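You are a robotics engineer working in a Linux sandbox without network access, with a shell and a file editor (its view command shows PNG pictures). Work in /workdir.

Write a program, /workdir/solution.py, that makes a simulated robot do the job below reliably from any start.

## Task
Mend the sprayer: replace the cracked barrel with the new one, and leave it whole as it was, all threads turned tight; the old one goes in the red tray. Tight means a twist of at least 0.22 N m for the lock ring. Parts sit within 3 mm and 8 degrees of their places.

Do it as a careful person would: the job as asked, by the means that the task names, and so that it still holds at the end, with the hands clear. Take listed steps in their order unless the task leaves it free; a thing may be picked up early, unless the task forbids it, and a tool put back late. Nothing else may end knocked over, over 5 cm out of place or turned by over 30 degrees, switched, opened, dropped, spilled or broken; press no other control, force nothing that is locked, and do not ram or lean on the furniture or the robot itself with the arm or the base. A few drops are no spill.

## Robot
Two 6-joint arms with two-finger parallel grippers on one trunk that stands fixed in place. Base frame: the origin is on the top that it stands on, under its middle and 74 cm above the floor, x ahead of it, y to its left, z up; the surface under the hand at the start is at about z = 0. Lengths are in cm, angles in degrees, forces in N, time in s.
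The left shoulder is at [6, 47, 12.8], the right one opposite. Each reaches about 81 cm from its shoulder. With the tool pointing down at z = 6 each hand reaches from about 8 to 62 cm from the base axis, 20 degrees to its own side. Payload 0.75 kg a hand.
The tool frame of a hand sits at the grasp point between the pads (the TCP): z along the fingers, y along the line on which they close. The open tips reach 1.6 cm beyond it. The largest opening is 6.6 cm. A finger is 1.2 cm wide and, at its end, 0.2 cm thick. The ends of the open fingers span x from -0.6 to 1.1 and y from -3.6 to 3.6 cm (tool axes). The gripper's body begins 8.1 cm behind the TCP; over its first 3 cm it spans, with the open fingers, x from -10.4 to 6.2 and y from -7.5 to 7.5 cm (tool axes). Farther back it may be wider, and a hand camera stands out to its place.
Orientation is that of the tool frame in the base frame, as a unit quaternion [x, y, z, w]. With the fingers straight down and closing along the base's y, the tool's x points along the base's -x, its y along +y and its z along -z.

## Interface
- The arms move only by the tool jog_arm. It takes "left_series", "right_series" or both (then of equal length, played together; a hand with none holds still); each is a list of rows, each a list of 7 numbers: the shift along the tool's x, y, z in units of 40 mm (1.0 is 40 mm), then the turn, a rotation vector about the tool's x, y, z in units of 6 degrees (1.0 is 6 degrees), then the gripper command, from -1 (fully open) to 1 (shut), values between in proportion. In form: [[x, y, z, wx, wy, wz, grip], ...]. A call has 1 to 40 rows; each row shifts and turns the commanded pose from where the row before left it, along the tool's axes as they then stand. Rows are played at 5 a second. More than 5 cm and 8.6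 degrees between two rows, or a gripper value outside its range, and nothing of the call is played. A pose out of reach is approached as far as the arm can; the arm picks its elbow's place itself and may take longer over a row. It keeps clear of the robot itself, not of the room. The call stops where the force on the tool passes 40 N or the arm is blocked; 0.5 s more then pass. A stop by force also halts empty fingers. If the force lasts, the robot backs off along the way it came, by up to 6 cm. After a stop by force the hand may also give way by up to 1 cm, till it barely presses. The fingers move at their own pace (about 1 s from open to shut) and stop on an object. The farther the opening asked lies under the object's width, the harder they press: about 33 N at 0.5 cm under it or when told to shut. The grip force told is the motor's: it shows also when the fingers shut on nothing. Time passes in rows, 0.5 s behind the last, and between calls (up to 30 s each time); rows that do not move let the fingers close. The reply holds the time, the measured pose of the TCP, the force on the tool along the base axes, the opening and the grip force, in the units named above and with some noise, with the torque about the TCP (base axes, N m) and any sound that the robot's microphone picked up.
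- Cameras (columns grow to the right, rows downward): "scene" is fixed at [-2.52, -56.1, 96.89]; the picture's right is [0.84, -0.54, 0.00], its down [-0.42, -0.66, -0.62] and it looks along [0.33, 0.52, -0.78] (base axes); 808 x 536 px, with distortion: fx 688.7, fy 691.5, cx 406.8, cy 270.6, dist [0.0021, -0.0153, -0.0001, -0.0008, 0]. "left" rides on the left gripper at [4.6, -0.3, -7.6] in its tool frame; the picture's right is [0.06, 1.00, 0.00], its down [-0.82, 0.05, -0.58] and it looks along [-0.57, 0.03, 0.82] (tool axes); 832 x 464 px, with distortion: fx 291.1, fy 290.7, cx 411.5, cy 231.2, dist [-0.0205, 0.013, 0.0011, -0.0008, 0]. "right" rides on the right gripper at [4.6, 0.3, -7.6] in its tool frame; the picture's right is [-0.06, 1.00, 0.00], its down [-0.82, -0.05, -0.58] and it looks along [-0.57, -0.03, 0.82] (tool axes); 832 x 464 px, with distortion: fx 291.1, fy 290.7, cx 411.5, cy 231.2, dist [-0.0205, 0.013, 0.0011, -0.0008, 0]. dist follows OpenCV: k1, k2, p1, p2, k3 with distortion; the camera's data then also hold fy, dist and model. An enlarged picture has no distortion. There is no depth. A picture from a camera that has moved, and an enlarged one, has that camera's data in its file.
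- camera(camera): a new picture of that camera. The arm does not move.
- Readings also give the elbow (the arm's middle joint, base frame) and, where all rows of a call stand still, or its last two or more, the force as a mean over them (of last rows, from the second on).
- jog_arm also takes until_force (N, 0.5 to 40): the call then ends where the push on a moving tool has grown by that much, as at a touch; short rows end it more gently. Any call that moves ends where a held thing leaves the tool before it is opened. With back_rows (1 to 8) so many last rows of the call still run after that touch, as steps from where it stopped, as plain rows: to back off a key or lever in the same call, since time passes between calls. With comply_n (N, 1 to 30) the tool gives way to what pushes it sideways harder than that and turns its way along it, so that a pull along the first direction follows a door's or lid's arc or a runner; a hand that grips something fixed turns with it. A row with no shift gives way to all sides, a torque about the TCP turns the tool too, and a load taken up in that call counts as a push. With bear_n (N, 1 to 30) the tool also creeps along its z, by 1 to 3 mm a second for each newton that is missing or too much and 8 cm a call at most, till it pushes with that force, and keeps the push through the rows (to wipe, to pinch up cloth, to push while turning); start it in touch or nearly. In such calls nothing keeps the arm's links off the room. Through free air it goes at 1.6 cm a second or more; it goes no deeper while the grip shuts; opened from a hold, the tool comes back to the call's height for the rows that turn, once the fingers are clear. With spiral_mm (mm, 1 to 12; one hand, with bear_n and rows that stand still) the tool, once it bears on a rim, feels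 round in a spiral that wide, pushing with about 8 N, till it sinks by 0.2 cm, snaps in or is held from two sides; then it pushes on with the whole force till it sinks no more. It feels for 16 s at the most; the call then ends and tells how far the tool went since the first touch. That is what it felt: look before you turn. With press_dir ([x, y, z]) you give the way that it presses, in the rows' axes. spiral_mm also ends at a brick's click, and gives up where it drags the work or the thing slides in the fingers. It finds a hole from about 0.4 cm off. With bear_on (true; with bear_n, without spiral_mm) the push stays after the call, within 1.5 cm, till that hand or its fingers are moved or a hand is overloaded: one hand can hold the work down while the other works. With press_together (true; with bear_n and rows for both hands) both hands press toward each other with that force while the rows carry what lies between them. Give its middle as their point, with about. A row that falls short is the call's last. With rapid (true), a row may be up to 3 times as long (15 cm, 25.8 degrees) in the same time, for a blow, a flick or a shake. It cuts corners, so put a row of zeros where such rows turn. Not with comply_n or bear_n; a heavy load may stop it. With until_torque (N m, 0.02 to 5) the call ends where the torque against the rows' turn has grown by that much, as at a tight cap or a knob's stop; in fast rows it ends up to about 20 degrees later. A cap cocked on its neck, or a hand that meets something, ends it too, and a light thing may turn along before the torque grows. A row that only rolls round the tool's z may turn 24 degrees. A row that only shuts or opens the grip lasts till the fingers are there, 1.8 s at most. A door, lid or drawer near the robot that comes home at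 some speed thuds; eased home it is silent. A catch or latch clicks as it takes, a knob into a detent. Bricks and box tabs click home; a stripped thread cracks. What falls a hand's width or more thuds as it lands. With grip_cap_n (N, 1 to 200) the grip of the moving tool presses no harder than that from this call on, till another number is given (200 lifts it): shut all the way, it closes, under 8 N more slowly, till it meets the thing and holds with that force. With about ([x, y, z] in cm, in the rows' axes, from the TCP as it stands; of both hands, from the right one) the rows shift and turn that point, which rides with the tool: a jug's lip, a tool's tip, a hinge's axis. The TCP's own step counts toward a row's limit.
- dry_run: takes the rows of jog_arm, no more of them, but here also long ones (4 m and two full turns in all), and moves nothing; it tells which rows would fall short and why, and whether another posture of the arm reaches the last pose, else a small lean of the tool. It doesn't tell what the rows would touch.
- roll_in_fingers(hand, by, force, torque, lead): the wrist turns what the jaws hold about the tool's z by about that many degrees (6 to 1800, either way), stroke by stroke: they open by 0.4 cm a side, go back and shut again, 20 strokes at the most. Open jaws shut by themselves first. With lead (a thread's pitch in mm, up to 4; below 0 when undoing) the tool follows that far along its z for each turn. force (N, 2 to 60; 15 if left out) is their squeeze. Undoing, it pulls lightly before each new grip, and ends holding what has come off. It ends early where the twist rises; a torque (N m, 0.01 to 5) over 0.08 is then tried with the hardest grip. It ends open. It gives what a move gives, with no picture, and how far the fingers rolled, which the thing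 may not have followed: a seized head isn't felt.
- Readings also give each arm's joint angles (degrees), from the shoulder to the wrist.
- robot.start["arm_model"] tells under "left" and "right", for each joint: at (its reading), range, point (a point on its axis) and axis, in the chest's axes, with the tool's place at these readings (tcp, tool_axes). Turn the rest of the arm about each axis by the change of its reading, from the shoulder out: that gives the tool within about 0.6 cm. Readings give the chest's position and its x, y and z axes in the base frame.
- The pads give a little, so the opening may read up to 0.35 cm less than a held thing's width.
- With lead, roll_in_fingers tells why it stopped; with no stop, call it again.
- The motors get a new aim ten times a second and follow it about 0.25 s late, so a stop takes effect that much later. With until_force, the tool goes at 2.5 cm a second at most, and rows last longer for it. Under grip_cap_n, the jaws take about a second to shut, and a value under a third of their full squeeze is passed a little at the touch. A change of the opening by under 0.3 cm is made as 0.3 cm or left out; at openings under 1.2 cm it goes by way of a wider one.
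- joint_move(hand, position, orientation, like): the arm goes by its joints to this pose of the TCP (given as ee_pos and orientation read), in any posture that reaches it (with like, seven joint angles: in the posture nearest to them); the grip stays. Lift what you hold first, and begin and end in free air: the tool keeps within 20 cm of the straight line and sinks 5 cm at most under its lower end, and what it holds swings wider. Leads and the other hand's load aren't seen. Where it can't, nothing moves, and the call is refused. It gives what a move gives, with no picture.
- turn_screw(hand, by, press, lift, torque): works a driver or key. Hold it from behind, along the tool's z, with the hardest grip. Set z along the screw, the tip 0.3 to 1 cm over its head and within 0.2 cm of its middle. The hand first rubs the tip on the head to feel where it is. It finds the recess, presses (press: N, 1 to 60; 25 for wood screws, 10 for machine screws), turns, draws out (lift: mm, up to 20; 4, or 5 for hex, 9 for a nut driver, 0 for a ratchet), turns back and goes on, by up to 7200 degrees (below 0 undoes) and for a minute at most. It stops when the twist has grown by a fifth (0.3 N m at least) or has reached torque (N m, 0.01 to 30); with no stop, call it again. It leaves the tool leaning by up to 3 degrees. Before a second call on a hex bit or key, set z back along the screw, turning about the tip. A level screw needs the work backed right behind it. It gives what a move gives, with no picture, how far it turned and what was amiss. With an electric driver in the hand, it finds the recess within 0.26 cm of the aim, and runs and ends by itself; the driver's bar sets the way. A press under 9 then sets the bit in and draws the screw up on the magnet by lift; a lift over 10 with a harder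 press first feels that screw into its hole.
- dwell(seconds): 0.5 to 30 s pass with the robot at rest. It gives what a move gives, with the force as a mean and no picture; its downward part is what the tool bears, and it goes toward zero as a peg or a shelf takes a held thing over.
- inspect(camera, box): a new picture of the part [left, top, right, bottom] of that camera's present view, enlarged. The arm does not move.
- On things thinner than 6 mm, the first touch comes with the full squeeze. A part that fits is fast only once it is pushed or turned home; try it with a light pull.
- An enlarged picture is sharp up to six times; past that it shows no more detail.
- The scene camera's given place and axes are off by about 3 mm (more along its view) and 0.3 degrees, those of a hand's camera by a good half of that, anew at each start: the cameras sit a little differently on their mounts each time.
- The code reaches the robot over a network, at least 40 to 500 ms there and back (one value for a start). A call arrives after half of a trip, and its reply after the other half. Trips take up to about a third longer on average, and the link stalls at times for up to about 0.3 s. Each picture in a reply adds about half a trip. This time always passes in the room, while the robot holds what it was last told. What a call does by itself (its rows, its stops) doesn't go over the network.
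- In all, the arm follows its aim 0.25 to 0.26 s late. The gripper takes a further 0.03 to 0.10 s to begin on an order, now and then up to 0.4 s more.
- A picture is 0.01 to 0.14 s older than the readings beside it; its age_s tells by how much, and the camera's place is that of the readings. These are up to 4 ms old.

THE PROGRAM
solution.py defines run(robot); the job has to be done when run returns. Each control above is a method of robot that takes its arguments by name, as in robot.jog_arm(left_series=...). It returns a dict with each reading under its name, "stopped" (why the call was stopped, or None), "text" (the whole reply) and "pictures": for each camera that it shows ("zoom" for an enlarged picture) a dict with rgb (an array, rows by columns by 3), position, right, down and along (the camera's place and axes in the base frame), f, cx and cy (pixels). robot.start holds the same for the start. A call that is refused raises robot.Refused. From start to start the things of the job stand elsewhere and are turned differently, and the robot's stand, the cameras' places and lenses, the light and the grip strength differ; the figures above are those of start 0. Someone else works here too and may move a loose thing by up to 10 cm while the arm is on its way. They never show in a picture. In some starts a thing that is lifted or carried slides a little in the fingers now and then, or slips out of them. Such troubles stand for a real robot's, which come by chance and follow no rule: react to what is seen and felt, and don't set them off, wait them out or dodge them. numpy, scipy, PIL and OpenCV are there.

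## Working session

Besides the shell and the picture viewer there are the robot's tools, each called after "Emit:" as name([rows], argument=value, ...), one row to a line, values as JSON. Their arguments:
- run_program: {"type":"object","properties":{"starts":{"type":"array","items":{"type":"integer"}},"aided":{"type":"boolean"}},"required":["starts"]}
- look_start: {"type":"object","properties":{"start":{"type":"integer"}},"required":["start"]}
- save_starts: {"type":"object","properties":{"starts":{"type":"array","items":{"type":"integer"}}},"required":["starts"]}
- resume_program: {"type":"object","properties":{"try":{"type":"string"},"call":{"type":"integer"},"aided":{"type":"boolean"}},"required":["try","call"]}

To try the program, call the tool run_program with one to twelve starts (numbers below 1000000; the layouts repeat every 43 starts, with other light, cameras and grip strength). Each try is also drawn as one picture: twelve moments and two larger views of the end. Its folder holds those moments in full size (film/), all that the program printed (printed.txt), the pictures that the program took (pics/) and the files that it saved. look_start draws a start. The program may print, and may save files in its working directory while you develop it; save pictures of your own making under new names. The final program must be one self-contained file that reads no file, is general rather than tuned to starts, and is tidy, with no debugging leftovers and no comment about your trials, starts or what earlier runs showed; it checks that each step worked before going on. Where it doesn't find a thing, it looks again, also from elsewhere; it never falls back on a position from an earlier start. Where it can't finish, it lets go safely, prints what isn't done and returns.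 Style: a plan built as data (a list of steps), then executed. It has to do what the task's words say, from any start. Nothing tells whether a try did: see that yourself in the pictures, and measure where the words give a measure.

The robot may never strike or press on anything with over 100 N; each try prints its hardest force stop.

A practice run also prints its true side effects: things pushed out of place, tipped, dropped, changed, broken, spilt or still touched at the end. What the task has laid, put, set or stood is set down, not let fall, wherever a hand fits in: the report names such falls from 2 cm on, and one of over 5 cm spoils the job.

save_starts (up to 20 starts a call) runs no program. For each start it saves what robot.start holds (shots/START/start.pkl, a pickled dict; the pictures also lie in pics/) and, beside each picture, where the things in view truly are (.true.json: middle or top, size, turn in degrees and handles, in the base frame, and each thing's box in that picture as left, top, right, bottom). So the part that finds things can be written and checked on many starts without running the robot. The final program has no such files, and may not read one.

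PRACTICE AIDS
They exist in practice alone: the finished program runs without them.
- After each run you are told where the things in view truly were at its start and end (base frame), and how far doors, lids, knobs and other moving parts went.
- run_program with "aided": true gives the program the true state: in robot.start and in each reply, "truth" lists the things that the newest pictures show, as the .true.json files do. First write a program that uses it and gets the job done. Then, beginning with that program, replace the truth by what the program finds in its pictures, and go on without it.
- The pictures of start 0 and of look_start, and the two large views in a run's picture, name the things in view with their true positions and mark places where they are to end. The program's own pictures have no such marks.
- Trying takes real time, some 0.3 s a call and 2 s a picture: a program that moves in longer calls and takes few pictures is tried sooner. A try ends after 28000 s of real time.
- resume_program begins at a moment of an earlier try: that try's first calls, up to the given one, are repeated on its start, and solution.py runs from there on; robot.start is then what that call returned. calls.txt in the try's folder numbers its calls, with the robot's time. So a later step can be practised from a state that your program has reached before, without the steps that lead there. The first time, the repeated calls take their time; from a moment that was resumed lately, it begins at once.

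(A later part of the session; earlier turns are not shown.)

```bash
cd /workdir; cat src/i_handling.py src/f_bench.py
```

```text
# ---------------------------------------------------------------- picking up and setting down

HANDY = 2.5  # the most awkwardness of a spot where a part is left to wait
HANDLE_OPENING = 5.0


def comings(tool):
    """The poses that the hand passes as it comes to a part on the table and leaves."""
    return [tool.backed(7), tool, tool.raised(6)]


def opening_for(part):
    return min(OPEN, part.width + 3.0)


def can_stand(hold):
    return hold.axis[2] < -0.1


def best_way(ways):
    return max(ways, key=lambda way: way[0], default=(-np.inf, None))


class Handling(Rig):
    """Carrying the round parts, with the fingers always closing along the part's own y."""

    work_place = None

    def grasps(self, arm, part, leans):
        """The best way to take a part from the table at each lean: (rating, the part's pose, grasp)."""
        ways = []
        askew = [(90, roll) for roll in (25, -25, 155, -155) if 90 in leans]
        for lean, roll in [*itertools.product(leans, (0, 180)), *askew]:
            grasp = part.grasp(lean, roll)
            angles = [angle for angle in range(-180, 180, 15) if lean or not roll]
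            places = [self.bench.places[part].turned(angle) for angle in angles]
            able = [k for k, place in enumerate(places) if abs(place.R[2, 1]) < 0.1 and (place @ grasp).axis[2] < -0.2]
            tools = [places[k] @ grasp for k in able]
            ratings = self.rate(arm, [comings(tool) for tool in tools], [part], opening_for(part))
            ratings += [0.6 * (angles[k] == 0) - lean / 100 - bool(roll % 180) for k in able]
            ratings -= [2 * sum(tool.is_near(miss, 3, 28) for miss in arm.misses) for tool in tools]
            if able and np.isfinite(ratings.max()):
                ways.append((ratings.max(), places[able[ratings.argmax()]], grasp))
        return sorted(ways, key=lambda way: -way[0])

    def awkwardness(self, part, spots):
        """How ill some spots on the table suit a part that is to wait for the left hand."""
        reach = self.left.reach_to(spots)
        work, sprayer = (np.linalg.norm((spots - pose.p)[:, :2], axis=1) for pose in (self.work_place, self.sprayer))
        crowd = np.minimum(self.bench.distances(spots + 9 * UP, [part]), self.bench.distances(spots, [part]) + 3)
        return (0.03 * work + 0.25 * (reach - 46).clip(0) + 0.25 * (25 - reach).clip(0)
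                + 0.25 * (18 - np.minimum(work, sprayer)).clip(0) + 0.25 * (11 - crowd).clip(0)
                + 0.08 * (10 - spots[:, 0]).clip(0))

    def ways_down(self, arm, part, hold, places, costs, into=None):
        """The best of some poses to set a part down in: (rating, pose)."""
        tools = [place @ hold.inverse() for place in places]
        ratings = self.rate(arm, [comings(tool) for tool in tools], [part, into], opening_for(part)) - costs
        return ratings.max(), places[ratings.argmax()]

    def parking(self, arm, part, hold, haste=0.0):
        """Where on the bare table an arm can best leave a part: (rating, pose). It is left upright if the
        fingers came from its top end, else lying so that they can. `haste` is the cost of a centimetre's way."""
        spots = GRID[::2, ::2].reshape(-1, 3)
        bare = self.bench.bare_within[cells(spots)]
        able = (bare > part.radius + 1) & (self.bench.distances(spots, [part]) > part.radius + 3)
        able &= arm.reach_to(spots) < 57 + 20 * length(hold.axis[:2])
        spots = spots[able]
        awkwardness = self.awkwardness(part, spots)
        costs = awkwardness + (awkwardness > 0.9 * HANDY) + 0.3 * (part.radius + 4 - bare[able]).clip(0)
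        costs += haste * np.linalg.norm((spots - arm.pose.p)[:, :2], axis=1)
        tilt = 0 if can_stand(hold) else 90
        order = np.argsort(costs)[:400]
        for some in (order[first:first + 20] for first in range(0, len(order), 20)):
            places = [part.resting(*spot[:2], tilt, yaw) for spot in spots[some] for yaw in range(0, 360, 30)]
            drawbacks = costs[some].repeat(12)
            if tilt:
                next_takes = [comings(place @ part.grasp(55)) for place in places]
                drawbacks += ROOMY - self.rate(arm, next_takes, [part], opening_for(part))
            way = self.ways_down(arm, part, hold, places, drawbacks)
            if np.isfinite(way[0]):
                return way
        return -np.inf, None

    def close_on(self, arm, part, grasp):
        arm.shut(part.squeeze)
        if arm.read("grip_width") > part.width + 0.3 and grasp.axis[2] < -0.8:
            arm.open(opening_for(part))
            arm.settle(arm.pose.raised(0.35), 0.15)
            arm.shut(part.squeeze)
        if not arm.grips(part.width):
            raise Trouble(f"the fingers didn't close on the {part.name}")
        arm.hold = part.hold_after(grasp)

    def pick_up(self, arm, part, place, grasp):
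        self.bench.places[part] = place
        arm.opening = opening_for(part)
        arm.misses.append(place @ grasp)
        self.travel(arm, (place @ grasp).backed(7))
        for radius, back in ((3.0, 3.2), (0.8, 0.0)):
            if not self.watch(arm, part, radius):
                self.bench.lose(part)
            seen = self.bench.places.get(part)
            if not seen or length(seen.p - place.p) > 4 or angle_between(seen.axis, place.axis) > 25:
                raise Trouble(f"the {part.name} isn't where it was")
            place = self.bench.places[part] = Pose(seen.p, swing(place.axis, seen.axis) @ place.R)
            goal = (place @ grasp).backed(back)
            arm.move(goal.backed(1.0))
            arm.settle(goal, 0.2 + 0.1 * back)
        self.close_on(arm, part, grasp)
        self.bench.places.pop(part)
        arm.misses.pop()
        arm.load = part
        arm.move(arm.pose.raised(4))

    def way_to_take(self, part, destination):
        """The arm, the part's pose and the grasp that best suit `destination`, which rates an arm
        and its hold as `parking` does; None if there are none. Grasps that can stand the part up come first."""
        for leans in ([lean for lean in part.holds if lean < 90], [lean for lean in part.holds if lean >= 90]):
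            rating, way = best_way([
                (rating + destination(arm, part, part.hold_after(grasp))[0] - 5 * bool(arm.load), (arm, place, grasp))
                for arm in self.arms for rating, place, grasp in self.grasps(arm, part, leans)[:5]])
            if np.isfinite(rating):
                return way
        return None

    def check_hold(self, arm, view, free=True):
        """See how the load now sits in the fingers: it may have slid between them or, if it hangs free, swung."""
        if not arm.holds_part:
            raise Trouble(f"the {arm.load.name} has slipped")
        fits, step = [], 4 + 25 / arm.load.height
        for drop, swung in itertools.product((0, 0.9), (0, step, -step, 2 * step, -2 * step) if free else (0,)):
            guess = (arm.pose @ Pose(PAD, turn([0, swung, 0])) @ Pose(-PAD) @ arm.hold).raised(-drop)
            fits.append(fit_outline(view, arm.load.shape, guess, arm.pose(PAD), (0.3, 0.35, 4 if free else 1, 0.1), 0.8,
                                    self.bench.placed()))
            if fits[0].quality > 0.85:
                break
        fit = max(fits, key=lambda fit: fit.support - 0.6 * angle_between(fit.pose.axis, arm.load_pose.axis))
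        if fit:
            arm.hold = arm.pose.inverse() @ fit.pose

    def set_down(self, arm, place):
        """Lower the load, from over its place, till it rests there, and leave it."""
        part = arm.load
        arm.settle((place @ arm.hold.inverse()).raised(1.3), 0.4)
        arm.creep(-UP, 3.0, 3.0)
        over = arm.load_pose.p[2] - place.p[2]
        if abs(over) > 1.2:  # it may have slid in the fingers, or have landed on something
            arm.hold = arm.pose.inverse() @ arm.load_pose.raised(-over)
        if over > 1.2 or not arm.holds_part:
            raise Trouble(f"the {part.name} didn't come to rest")
        self.bench.places[part] = as_it_rests(part, arm.load_pose)
        arm.load = None
        arm.open(opening_for(part))
        arm.move(arm.pose.backed(6))
        if not self.sight(arm, part, 1.5):
            self.bench.lose(part)

    def park(self, arm, haste=0.0):
        place = self.parking(arm, arm.load, arm.hold, haste)[1]
        if place is None:
            raise Trouble(f"there is no room to set the {arm.load.name} down")
        self.travel(arm, (place @ arm.hold.inverse()).raised(4))
        self.check_hold(arm, self.view(arm))
        self.set_down(arm, place)


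# ---------------------------------------------------------------- what is known of the table

CORNER = vec(-10, -75, 0)
GRID = CORNER + np.stack(np.meshgrid(np.arange(86), np.arange(151), [0], indexing="ij"), axis=-1)[:, :, 0]
GRID_X, GRID_Y = GRID[..., 0], GRID[..., 1]
TABLE_TOP = (GRID_X > -7) & (GRID_X < 61) & (GRID_Y > -68)
UNSEEN, BARE, CLUTTER, WHITE = range(4)
GROUND_HEIGHTS = vec(2.5, 0.0, 4.4, 9.0)
LEAFLET_SLOPE, LEAFLET_HEIGHT, HEADROOM, SHELF_HEIGHT = 1.8, 27.5, 42, 51


def cells(points):
    """Indices of the grid cells under some points."""
    at = np.rint(np.asarray(points)[..., :2] - CORNER[:2]).astype(int)
    return at[..., 0].clip(0, GRID.shape[0] - 1), at[..., 1].clip(0, GRID.shape[1] - 1)


def covers(placed, view, points):
    """Which points are, in a view, in line with one of some placed shapes."""
    depths = cast(placed, view.pose.p, unit(points - view.pose.p).reshape(-1, 3))[0]
    return np.isfinite(depths).reshape(points.shape[:-1])


def shows_paint(tones, shown, name):
    """Which cells have about the tones of a paint, counted from those of the table round them."""
    plain = (shown & (np.linalg.norm(tones, axis=2) < 0.13)).astype(np.float32)
    tones = tones - cv2.blur(tones * plain[..., None], (17, 17)) / (cv2.blur(plain, (17, 17))[..., None] + 0.02)
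    paint = vec(*PAINTS[name])
    return ((np.linalg.norm((tones - paint) * (0.7, 1, 1), axis=2) < 0.1 + 0.35 * length(paint))
            & (tones @ paint > 0.3 * paint @ paint))


def ground_in(view, table):
    """What a view shows at each cell, given the table's tones."""
    bright, red, blue = np.moveaxis(cv2.medianBlur(view.sample(view.project(GRID)) - table, 3), -1, 0)
    tint = np.hypot(red, blue)
    white = (tint < 0.25) & (bright > 0.02) & (bright + 2 * red > 0.11)
    bare = (tint < 0.06) & (bright > -0.3) & ~white
    return np.where(ndimage.binary_opening(~bare, np.ones((2, 2))), np.where(white, WHITE, CLUTTER), BARE)


def best(fits, count=1):
    return sorted(fits, key=lambda fit: -fit.merit)[:count]


class Bench:
    """The places of the things of the job, the heights of the parts `fitted` in the sprayer, where `lost`
    parts last were, and a map of whatever else is on the table. Behind `back` (an x for each y
    of the grid), past the things and most of the bare table, leaflets may lean and shelves may hang."""

    def __init__(self):
        self.places, self.lost = {}, {}
        self.fitted = {part: part.seat for part in ASSEMBLED}
        self.charts = {"scene": np.zeros(GRID_X.shape, int), "hand": np.zeros(GRID_X.shape, int)}
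        self.back = np.full(GRID.shape[1], 35.0)
        self.redraw()

    def shape(self, thing):
        if thing is not SPRAYER:
            return thing.shape
        return SPRAYER.shape + [solid.raised(height) for part, height in self.fitted.items() for solid in part.shape]

    def placed(self, *but):
        return [(self.shape(thing), pose) for thing, pose in self.places.items() if thing not in but]

    def note(self, thing, pose):
        """A large thing shows how deep the table is; a part may stand in a gap between leaflets."""
        self.places[thing] = pose
        self.lost.pop(thing, None)
        x, y, _ = pose(thing.middle)
        far = (x + thing.radius + 2.5) * (np.abs(GRID_Y[0] - y) < (9 if isinstance(thing, Part) else np.inf))
        if (far > self.back + 0.5).any():
            self.back = np.maximum(self.back, far)
            self.redraw()

    def lose(self, part):
        if part in self.places:
            self.lost.setdefault(part, self.places.pop(part))

    def last_pose(self, thing):
        return self.lost.get(thing) or self.places.get(thing)

    def weigh(self, view, thing, fit):
        """Take from a fit's merit what speaks against it: a part that floats or is sunk in the table,
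        and any thing that is far from where it last was, or is turned over."""
        middle, before, doubt = fit.pose(thing.middle), self.last_pose(thing), 0.0
        if isinstance(thing, Part):
            distance = length(middle - view.pose.p)
            doubt += ((middle[2] - thing.level(fit.pose.tilt) + 0.005 * distance) / (0.3 + 0.09 * distance)) ** 2
        if before:
            doubt += min(0.009 * length((middle - before(thing.middle))[:2]), 0.2)
            doubt += 0.05 * (angle_between(fit.pose.axis, before.axis) > 45)
        fit.merit *= np.exp(-doubt)
        return fit

    def open_ground(self, view):
        """The cells that a view shows from high enough, with no known thing before them."""
        covered = ndimage.binary_dilation(covers(self.placed() + [(TRUNK, Pose())], view, GRID), np.ones((3, 3)), 2)
        return view.shows(GRID) & (unit(GRID - view.pose.p)[..., 2] < -0.45) & ~covered

    def table_tone(self, view):
        """The tones of the bare table in a view, or None if too little of it shows."""
        middle = self.open_ground(view) & TABLE_TOP & (GRID_X < self.back) & (GRID_Y > -30)
        return np.median(view.sample(view.project(GRID))[middle], axis=0) if middle.sum() > 80 else None

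    def chart(self, view, source):
        table = self.table_tone(view)
        if table is not None:
            seen = self.open_ground(view)
            self.charts[source][seen] = ground_in(view, table)[seen]
            self.redraw()

    def redraw(self):
        self.ground = np.where(self.charts["scene"] != UNSEEN, self.charts["scene"], self.charts["hand"])
        wide_bare = ndimage.binary_opening(self.ground == BARE, np.ones((5, 5))) & TABLE_TOP
        depths = (wide_bare * GRID_X).max(axis=0)[np.abs(GRID_Y[0] - 10) < 30]
        self.back = np.maximum(self.back, np.percentile(depths, 25) - 4)
        self.ground[(self.ground == WHITE) & (GRID_X > self.back)] = CLUTTER
        leaflets = (LEAFLET_SLOPE * (GRID_X - self.back)).clip(0, LEAFLET_HEIGHT)
        heights = np.maximum(GROUND_HEIGHTS[self.ground], leaflets)
        heights[~TABLE_TOP & (GRID_X > 0)] = HEADROOM
        self.room = ndimage.distance_transform_edt(np.arange(HEADROOM) + 0.5 > heights[..., None]) - 0.5
        usable = TABLE_TOP & (GRID_X <= self.back)
        self.bare_within = ndimage.distance_transform_edt(usable & (self.ground == BARE))
        self.free_within = ndimage.distance_transform_edt(usable & (self.ground <= BARE))

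    def distances(self, points, but=()):
        """How far each point is from the known things and the robot's trunk."""
        flat = points.reshape(-1, 3)
        each = [distance_to(shape, pose, flat) for shape, pose in self.placed(*but) + [(TRUNK, Pose())]]
        return np.min(each, axis=0).reshape(points.shape[:-1])

    def room_at(self, points):
        """How far each point is from the table, from a shelf and from what is only charted."""
        indices = np.moveaxis(points - CORNER - 0.5 * UP, -1, 0)
        charted = ndimage.map_coordinates(self.room, indices, order=1, mode="nearest")
        shelf_edge = vec(min(self.back.min() + 2, 50), SHELF_HEIGHT)
        shelf = np.linalg.norm((shelf_edge - points[..., ::2]).clip(0), axis=-1)
        return np.min([charted, shelf, points[..., 2]], axis=0)

    def hunt(self, view, thing, within):
        """Search a view for a thing, so far from the camera: where its colour shows, in every way that it can rest."""
        shape, others, table = self.shape(thing), self.placed(thing), self.table_tone(view)
        if table is None:
            return NO_FIT

        def trial(pose):
            edges = Edges(view, shape, pose, others, step=0.6)
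            if len(edges) < 10:
                return Fit(pose)
            quality = edges.best_shift(view, 4.0 * view.scale(pose(thing.middle)))[1]
            return self.weigh(view, thing, Fit(pose, quality, edges.share))

        fits, area = [NO_FIT], TABLE_TOP & (GRID_X < 54) & (np.linalg.norm(GRID - view.pose.p, axis=2) < within)
        if isinstance(thing, Part):  # a leaflet shows parts too, but with no table round them
            area &= ndimage.uniform_filter(1.0 * (self.open_ground(view) & (ground_in(view, table) != BARE)), 13) < 0.68
        for height in {thing.ways_to_rest(0, 0)[k](thing.middle)[2] for k in (0, -1)}:
            points = GRID + height * UP
            shown = view.shows(points) & ~covers([(TRUNK, Pose())], view, points)
            alike = shown & shows_paint(view.sample(view.project(points)) - table, shown, thing.paint)
            mass = cv2.GaussianBlur(1.0 * (alike & area), (0, 0), 2.0) - 1e-5 * np.hypot(GRID_X - 30.1, GRID_Y - 0.3)
            peaks = (mass == ndimage.maximum_filter(mass, 5)) & (mass > 0.07)
            choices = [[pose for pose in thing.ways_to_rest(*spot[:2]) if abs(pose(thing.middle)[2] - height) < 0.1]
                       for spot in GRID[peaks][np.argsort(-mass[peaks])[:30]]]
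            choices.sort(key=lambda poses: -max(trial(pose).merit for pose in poses[::5]))
            for start in best([trial(pose) for poses in choices[:6] for pose in poses], 6):
                fit = fit_outline(view, shape, start.pose, start.pose(thing.middle), (4, 0.4, 1.5, 15), 4.0, others)
                covered = shown & covers([(shape, fit.pose)], view, points)
                if (alike & covered).sum() > 0.12 * covered.sum():
                    fits.append(self.weigh(view, thing, fit))
        return best(fits)[0]
```

```bash
cd /workdir; cat src/c_parts.py; cat dev/build.py; cat dev/tail.py
```

```text
PAINTS = {  # tones (see View), counted from the table's
    "table": (0.0, 0.0, 0.0),
    "cream": (0.08, 0.05, -0.08),
    "frosted": (0.04, -0.02, -0.05),
    "white": (0.17, -0.02, 0.0),
    "black": (-0.47, 0.04, -0.02),
    "orange": (-0.06, 0.72, -0.38),
    "yellow": (0.0, 0.1, -1.0),
    "brass": (-0.16, 0.27, -0.8),
    "blue": (-0.25, -0.26, 0.4),
    "brown": (-0.33, 0.26, -0.36),
    "maroon": (-0.4, 0.3, 0.0),
    "red": (-0.18, 0.9, 0.0),
    "hollow": (0.0, 0.0, 0.0),  # a bore may show any tone
}
PAD = vec(0.15, 0, 0.8)  # where the fingers take a part, in the tool's axes
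PAINT_NAMES = list(PAINTS)
PAINT_TONES = np.array(list(PAINTS.values()))
HOLLOW = PAINT_NAMES.index("hollow")


class Thing:
    """Something on the table. Its shape stands on the origin of its own frame."""

    convincing = 0.8  # the merit of a fit that needs no second try

    def __init__(self, name, shape, paint, height, radius, yaws=(0,)):
        self.name, self.shape, self.paint, self.yaws = name, shape, paint, yaws
        self.height, self.radius, self.middle = height, radius, height / 2 * UP

    def ways_to_rest(self, x, y):
        return [standing(x, y, yaw) for yaw in self.yaws]

    def guesses(self, pose):
        """The poses to start from for a thing that was last seen in this one."""
        return [pose.turned(angle) for angle in (0, 8, -8, 18, -18)]

    def second_guesses(self, pose, eye):
        return []


class Part(Thing):
    """A round part of the pump. `seat` is the height of its foot in the sprayer, `mouth` that of the rim
    it goes past, and `gate` that at which the fit gets close, if it is lower. In its seat it is seen to lean
    by less than `askew`. `holds` gives, for each lean of the fingers from its axis, the height at which
    they take it. `width` is the opening read when it is held."""

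    convincing = 0.86

    def __init__(self, name, shape, paint, height, seat, mouth, holds, width, squeeze, gate=None, askew=6.0):
        super().__init__(name, shape, paint, height, max(solid.ra for solid in shape))
        self.seat, self.mouth, self.holds, self.width, self.squeeze = seat, mouth, holds, width, squeeze
        self.gate, self.askew = gate or mouth, askew
        ends = min(0.7 * self.radius, height / 2)
        self.balls = np.array([(0, 0, z, self.radius) for z in np.linspace(ends, height - ends, 4)])

    def grasp(self, lean=0, roll=0):
        """The tool's pose in the part's frame."""
        R = pointing(0, 90 - lean, roll)
        return Pose(self.holds[lean] * UP - R @ PAD, R)

    def hold_after(self, grasp):
        """Its pose in the tool's axes once the fingers have shut, which turns it square to them."""
        R = swing(grasp.R[:, 1], grasp.R[:, 1] * (1, 1, 0)) @ grasp.R
        return Pose(grasp(PAD) - R @ PAD, R).inverse()

    def level(self, tilt):
        """The height of its middle as it stands on the table or lies there, maybe propped on something."""
        propped = max(self.height / 2 * abs(np.cos(np.radians(tilt))) - 0.3, 0)
        return (self.radius + self.width / 2) / 2 + propped if 45 < abs(tilt) < 135 else self.height / 2

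    def resting(self, x, y, tilt=0.0, yaw=0.0):
        """On the table with its middle over (x, y): upright, lying (tilt 90) or upside down."""
        R = spin(yaw) @ turn([0, tilt, 0])
        return Pose(vec(x, y, self.level(tilt)) - R @ self.middle, R)

    def ways_to_rest(self, x, y):
        lying = [self.resting(x, y, 90, yaw) for yaw in np.arange(0, 360, 22.5)]
        return [self.resting(x, y), self.resting(x, y, 180)] + lying

    def guesses(self, pose):
        return [pose]

    def second_guesses(self, pose, eye):
        """Poses on the table that look much like this one from `eye`, either way round: gloss can mislead a fit."""
        middle, ways = pose(self.middle), [pose.R]
        ray = middle - eye
        if 45 < pose.tilt < 135 and self.height > 4 * self.radius:  # one end may be propped up
            ways += [turn(angle * unit(np.cross(ray, pose.axis))) @ pose.R for angle in (-16, 16)]
        ways = [Pose(middle - R @ self.middle, R) for way in ways for R in (way, way @ turn([0, 180, 0]))]
        ways = [way.shifted(ray * (self.level(way.tilt) - middle[2]) / min(ray[2], -1)) for way in ways]
        return [way.shifted(spin(137 * k) @ (0.3 * np.sqrt(k), 0, 0)) for k in range(12) for way in ways]


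def bore(height, radius):
    return lathe("hollow", (height - 0.02, radius), (height + 0.02, radius))


def barrel(name, paint):
    shape = (lathe("maroon", (0, 1.33), (0.3, 1.33))
             + lathe(paint, (0.3, 1.44), (8.55, 1.44), (8.55, 1.95), (8.85, 1.95), (8.85, 1.5), (10.6, 1.5))
             + bore(10.6, 1.1))
    holds = {0: 10.1, 15: 10.25, 25: 10.35, 45: 5.0, 55: 5.2, 65: 5.5, 75: 5.8, 90: 5.0, 125: 5.0}
    return Part(name, shape, paint, 10.6, seat=7.3, mouth=15.8, holds=holds, width=2.75, squeeze=200)


OLD_BARREL = barrel("cracked barrel", "brown")
NEW_BARREL = barrel("new barrel", "blue")
RING = Part("lock ring",
            lathe("black", (0, 2.72), (1.8, 2.72), (1.8, 2.05), (2.6, 2.05)) + bore(0, 2.17) + bore(2.6, 1.53),
            "black", 2.6, seat=14.6, mouth=17.9, holds={0: 1.25, 35: 1.2, 55: 1.2, 90: 1.0, 125: 1.0, 145: 1.0},
            width=5.25, squeeze=200)
PLUNGER = Part("plunger",
               lathe("orange", (0, 1.05), (0.65, 1.05)) + lathe("cream", (0.65, 0.47), (7.1, 0.47))
               + lathe("orange", (7.1, 1.42), (8.65, 1.42), (9.0, 1.27)), "orange", 9.0,
               seat=10.9, mouth=17.9, holds={0: 8.2, 45: 8.0, 55: 8.0, 65: 8.0, 75: 8.0, 90: 8.0, 125: 7.9},
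               width=2.68, squeeze=200)
CUP = Part("dosing cup",
           lathe("frosted", (0, 2.5), (4.1, 2.19)) + lathe("white", (4.1, 2.19), (4.11, 2.19)) + bore(0, 2.35),
           "white", 4.1, seat=16.5, mouth=19.9, holds={0: 1.9, 35: 2.0, 45: 2.0, 55: 2.0, 90: 2.0, 125: 2.0, 135: 2.0},
           width=4.65, squeeze=10, gate=17.2, askew=2.8)
ASSEMBLED = [OLD_BARREL, RING, PLUNGER, CUP]

# The sprayer's handle points along its x.
HANDLE_BAR = vec(8.85, 0.0, 9.3)
HANDLE = [
    Cone((2.6, 0, 13.55), (7.65, 0, 13.55), 0.8, 0.8, "black"),
    Cone((7.65, 0, 13.45), (8.75, 0, 12.25), 0.8, 0.8, "black"),
    Cone((8.85, 0, 6.0), (8.85, 0, 12.25), 0.8, 0.8, "black"),
]
BODY = (lathe("black", (0, 4.9), (0.65, 4.9))
        + lathe("cream", (0.65, 5.3), (9.4, 5.3), (10.6, 5.03), (11.6, 3.9), (12.5, 2.6))
        + lathe("black", (12.5, 2.83), (14.4, 2.83), (14.4, 2.1), (15.8, 2.1))
        + [Block((4.56, -0.7, 14.3), (7.86, 0.7, 14.76), "orange"),
           Cone((-2.6, 0, 13.55), (-7.6, 0, 13.55), 0.51, 0.51, "black"),
           Cone((-7.6, 0, 13.55), (-8.9, 0, 13.55), 0.64, 0.64, "brass"),
           Cone((-8.9, 0, 13.55), (-9.75, 0, 13.55), 0.64, 0.23, "brass"),
           Cone((0, -2.7, 13.5), (0, -3.5, 13.5), 0.45, 0.45, "yellow"),
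           Cone((0, -3.5, 13.5), (0, -3.9, 13.5), 0.72, 0.72, "yellow")])
SPRAYER = Thing("sprayer", BODY + HANDLE, "black", 24.0, 5.3, yaws=range(0, 360, 20))
TRAY = Thing("red tray",
             [Block((-5, -6, 0), (5, 6, 2.4), "red"), Block((-3.5, -7.5, 0), (3.5, 7.5, 2.4), "red")]
             + [Cone((x, y, 0), (x, y, 2.4), 1.5, 1.5, "red") for x in (-3.5, 3.5) for y in (-6, 6)],
             "red", 2.4, 5.0, yaws=range(0, 180, 15))
TRAY_FLOOR = 0.4
HANDLE_WIDTH = 1.4
FACET = 30  # the barrels have twelve sides, and a corner toward the handle
THREAD_PITCH, THREAD_TURN = 0.3, 720
"""build.py final | build.py [resume=RUN,STEP] [upto=N] [exp=FILE]"""
import sys,glob,pickle
src=''.join(open(f).read() for f in sorted(glob.glob('/workdir/src/*.py')))
o=dict(a.split('=') for a in sys.argv[1:] if '=' in a)
if 'final' not in sys.argv:
    res=None
    if 'resume' in o:
        r,k=o['resume'].split(','); r=r.split('.'); res=(glob.glob('/workdir/runs/%03d_start%s'%(int(r[0]),r[1] if r[1:] else '*'))[0],int(k))
    src+=f"\nRESUME={res}\nUPTO={o.get('upto')}\n"+open('/workdir/dev/tail.py').read()+(open(o['exp']).read() if 'exp' in o else '')
    if res:
        d=res[0]; print('resume',d.split('/')[-1],'call',pickle.load(open(d+'/points.pkl','rb'))[res[1]][0])
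compile(src,'solution.py','exec'); open('/workdir/solution.py','w').write(src); print(src.count('\n'),'lines')


# ======================= development harness (never part of the final program) =======================
import io as _io, pickle as _pk, time as _tm, glob as _gl, traceback as _tb, sys as _sys
np.set_printoptions(precision=2, suppress=True, linewidth=200)
_G = globals()
_THINGS = {t.name: t for t in (SPRAYER, TRAY, OLD_BARREL, NEW_BARREL, RING, PLUNGER, CUP)}
_TN = {SPRAYER: 'hand sprayer', TRAY: 'red tray', OLD_BARREL: 'cracked barrel', NEW_BARREL: 'barrel', RING: 'lock ring', PLUNGER: 'pump plunger', CUP: 'dosing cup'}
class _S: robot = None; job = None; depth = 0; fits = []; pic = -1; truth = {}; t0 = _tm.time()
class _Rec:
    def __init__(s, robot, n0=0):
        s.r = robot; s.start = robot.start; s.Refused = robot.Refused; s.n = n0; s.log = []; s.time = robot.start.get('time', 0)
    def __getattr__(s, name):
        f = getattr(s.r, name)
        def g(**kw):
            s.n += 1
            try: r = f(**kw)
            except s.Refused as e:
                s.log.append((s.n, name, kw, str(e))); _p('REFUSED', name, e); raise
            s.time = r.get('time', s.time)
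            c = {k: v for k, v in r.items() if k != 'pictures'}
            c['pictures'] = {k: {**p, 'rgb': cv2.imencode('.png', np.asarray(p['rgb']), [cv2.IMWRITE_PNG_COMPRESSION, 1])[1]} for k, p in (r.get('pictures') or {}).items()}
            if c['pictures']:
                _S.pic = s.n; _S.truth = {t['name']: t for t in r.get('truth') or []}
            s.log.append((s.n, name, kw, c))
            extra = [l for l in r['text'].split('\n') if l and not l.startswith(('left_', 'right_', 'chest', 'time')) and 'joints allow' not in l and not l.startswith('stops so far')]
            if extra and name not in ('camera', 'inspect'): _p('  NOTE', name, extra)
            return r
        return g
_TR = []
def _p(*a): _TR.append(' '.join(map(str, ('%3d %6.1f %s' % (_S.robot.n, _S.robot.time, ' ' * _S.depth), *a))))
_print = print
def _print2(*a):
    _p('PRINT', *a)
    if not str(a[0]).startswith('done'): _print(*a)
def _f(x):
    if isinstance(x, Pose): return '<%s y%.0f t%.1f>' % (x.p, x.yaw, x.tilt)
    if isinstance(x, Thing): return x.name
    if isinstance(x, Arm): return x.side[0].upper()
    if isinstance(x, Fit): return 'q%.2f s%.2f %s' % (x.quality, x.share, _f(x.pose))
    if isinstance(x, View): return 'view'
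    if isinstance(x, np.ndarray) and len(x) == len(HANDLE_GRASPS): return 'aside %d pitch %d r %.1f' % (x.argmax() // 4 * 15 - 75, (15, 25, 40, 50)[x.argmax() % 4], x.max())
    if isinstance(x, float): return '%.2f' % x
    if isinstance(x, (list, tuple)): return '[' + ' '.join(map(_f, x)) + ']'
    return str(x)
def _trace(cls, name, after=None, enter=True):
    if not hasattr(cls, name): return
    f = getattr(cls, name)
    def g(self, *a, **k):
        if enter: _p(name, *map(_f, ((self,) if isinstance(self, Arm) else ()) + a))
        _S.depth += 1; n = _S.robot.n
        try: r = f(self, *a, **k)
        except Exception as e:
            if not hasattr(e, 'told'):
                _p('TROUBLE', e); e.told = 1
                if not isinstance(e, Trouble): print('BUG', _tb.format_exc())
            raise
        finally: _S.depth -= 1
        if after: after(self, r, _S.robot.n - n, *a, **k)
        return r
    setattr(cls, name, g)
def _state(arm): return '%s w%.2f F%s tw%.2f q6 %.1f' % (arm.pose.p, arm.read('grip_width'), np.array(arm.read('contact_force')), arm.twist, arm.posture[5])
def _tr(thing):
    t = _S.truth.get(_TN[thing])
    return 'TRUE %s y%.0f t%d' % (t['centre'], t['yaw'], t.get('tilt', 0)) if t else ''
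def _mid(thing, pose): return pose(vec(.12, 0, 7.9) if thing is SPRAYER else thing.middle)
_fo = fit_outline
def fit_outline(view, shape, guess, pivot, freedom, radius, others=()):
    r = _fo(view, shape, guess, pivot, freedom, radius, others)
    if not _S.__dict__.get('hunting'): _keep(view, shape, guess, r, others, (pivot, freedom, radius))
    return r
def _keep(view, shape, guess, r, others, args):
    _S.fits.append(dict(n=_S.pic, cam=view.pose, blocked=cv2.imencode('.png', view.blocked_at.clip(0, 255).astype(np.uint8))[1], shape=shape, guess=guess, fit=r, others=others, args=args))
_hunt = Bench.hunt
def _hunt2(self, view, thing, within):
    _S.hunting = True; t = _tm.time()
    try: r = _hunt(self, view, thing, within)
    finally: _S.hunting = False
    _p('hunt', thing.name, _f(r), '%.1fs' % (_tm.time() - t)); _keep(view, self.shape(thing), r.pose, r, self.placed(thing), None); return r
Bench.hunt = _hunt2
for _n in 'survey remove discard install tighten unscrew keep_in_tray put_sprayer_back hold_sprayer take_for find pick_up set_down park bring slide grip_in_sprayer lift_out ring_comes_off eases_to take_handle insert recover look_for stand_afresh put_in_tray give_up let_go_of_sprayer shift_sprayer'.split(): _trace(Job, _n)
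_trace(Job, 'cross', lambda s, r, n, arm, goal: _p('travel', _f(arm), _f(goal), 'off', arm.pose.p - goal.p, '%.1f' % arm.pose.gap(goal)[1], 'q', arm.posture.round()), False)
_trace(Job, 'locate', lambda s, r, n, view, thing, radius, **k: _p('locate', thing.name, 'm%.2f q%.2f s%.2f' % (r.merit, r.quality, r.share), _mid(thing, r.pose), 'y%.1f t%.1f' % (r.pose.yaw, r.pose.tilt), _tr(thing)), False)
def _hold(s, r, n, arm, view, **k):
    F = [f['fit'] for f in _S.fits if f['n'] == _S.pic and f['shape'] is arm.load.shape]; b = min(F, key=lambda f: length(f.pose.p - arm.load_pose.p))
    _p('hold', 'q%.2f s%.2f /%d' % (b.quality, b.share, len(F)), 'foot', arm.hold.p, 'axis', arm.hold.axis * 57.3, 'mid', _mid(arm.load, arm.load_pose), _tr(arm.load), 'h %.2f' % (s.sprayer.inverse() @ arm.load_pose).p[2])
_trace(Job, 'check_hold', _hold, False)
_trace(Job, 'spot_in_sprayer', lambda s, r, n, view, part: _p('spot', part.name, s.bench.fitted.get(part), ' '.join('q%.2f h%.2f t%.0f;' % (f['fit'].quality, s.sprayer.inverse()(f['fit'].pose(part.middle))[2] - part.middle[2], f['fit'].pose.tilt) for f in _S.fits if f['n'] == _S.pic and f['shape'] is part.shape), _tr(part)), False)
_trace(Job, 'is_in_tray', lambda s, r, n, part: _p('in tray', r, s.bench.places[TRAY].inverse()(s.bench.places[part](part.middle))), False)
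_trace(Job, 'tightening_stroke', lambda s, r, n, fr: _p('stroke', r, 'wound %.0f' % s.wound, np.array(fr)), False)
_trace(Job, 'choose_work_place', lambda s, r, n, *a, **k: _p('work place', _f(s.work_place), 'back', s.bench.back.min(), s.bench.back.max()), False)
_trace(Arm, 'learn', lambda s, r, n, *a: _p('errors', _f(s), s.errors), False)
_trace(Arm, 'settle', lambda s, r, n, goal, *a, **k: _p('settle', _f(s), n, 'calls off', s.pose.p - goal.p, '%.1f' % s.pose.gap(goal)[1]), False)
for _n in ('shut', 'open', 'roll', 'bear'): _trace(Arm, _n, (lambda _n: lambda s, r, n, *a, **k: _p(_n, _f(s), _f([x for x in a if not isinstance(x, np.ndarray)]), _f(r), _state(s)))(_n), False)
class _P(_pk.Pickler):
    def persistent_id(s, o):
        if isinstance(o, Thing): return ('thing', o.name)
        if isinstance(o, _Rec): return ('robot', '')
        if isinstance(o, type) and _G.get(o.__name__) is o and o.__module__ == __name__: return ('class', o.__name__)
    def reducer_override(s, o):
        if type(o).__module__ == __name__ and not isinstance(o, type) and hasattr(o, '__dict__'): return (object.__new__, (type(o),), {k: v for k, v in o.__dict__.items() if k not in ('room',)})
        return NotImplemented
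class _U(_pk.Unpickler):
    def persistent_load(s, i): return _THINGS[i[1]] if i[0] == 'thing' else _S.robot if i[0] == 'robot' else _G[i[1]]
def _dumps(o): b = _io.BytesIO(); _P(b).dump(o); return b.getvalue()
def _loads(b): return _U(_io.BytesIO(b)).load()
def run(robot):
    points = {}; _G['print'] = _print2
    if RESUME:
        n, blob = _pk.load(open(RESUME[0] + '/points.pkl', 'rb'))[RESUME[1]]
        _S.robot = _Rec(robot, n); job = _loads(blob); job.bench.redraw()
    else:
        _S.robot = _Rec(robot); job = Job(_S.robot); job.left.readings.pop('pictures', 0); _p('mounts', job.left.mount_error, job.right.mount_error)
    first = RESUME[1] if RESUME else 0
    def marked(k, action):
        def g(job, *a):
            job.left.readings.pop('pictures', 0)
            if k not in points: points[k] = (_S.robot.n, _dumps(job))
            _p('=== STEP', k, PLAN[k][0], 'real %.0f s' % (_tm.time() - _S.t0))
            return getattr(job, action.__name__)(*a) if action.__name__ != 'g' else action(job, *a)
        return g
    try:
        carry_out(job, [(st[0], marked(k, st[1]), *st[2:]) for k, st in enumerate(PLAN)][first:UPTO])
        if 'experiment' in _G: experiment(job)
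    except Exception: print(_tb.format_exc())
    finally:
        _p('END real %.0f s cpu %.0f s' % (_tm.time() - _S.t0, _tm.process_time()))
        open('trace.txt', 'w').write('\n'.join(_TR) + '\n'); _pk.dump(points, open('points.pkl', 'wb')); _pk.dump(_S.robot.log, open('calls.pkl', 'wb')); open('fits.pkl', 'wb').write(_dumps(_S.fits))
```

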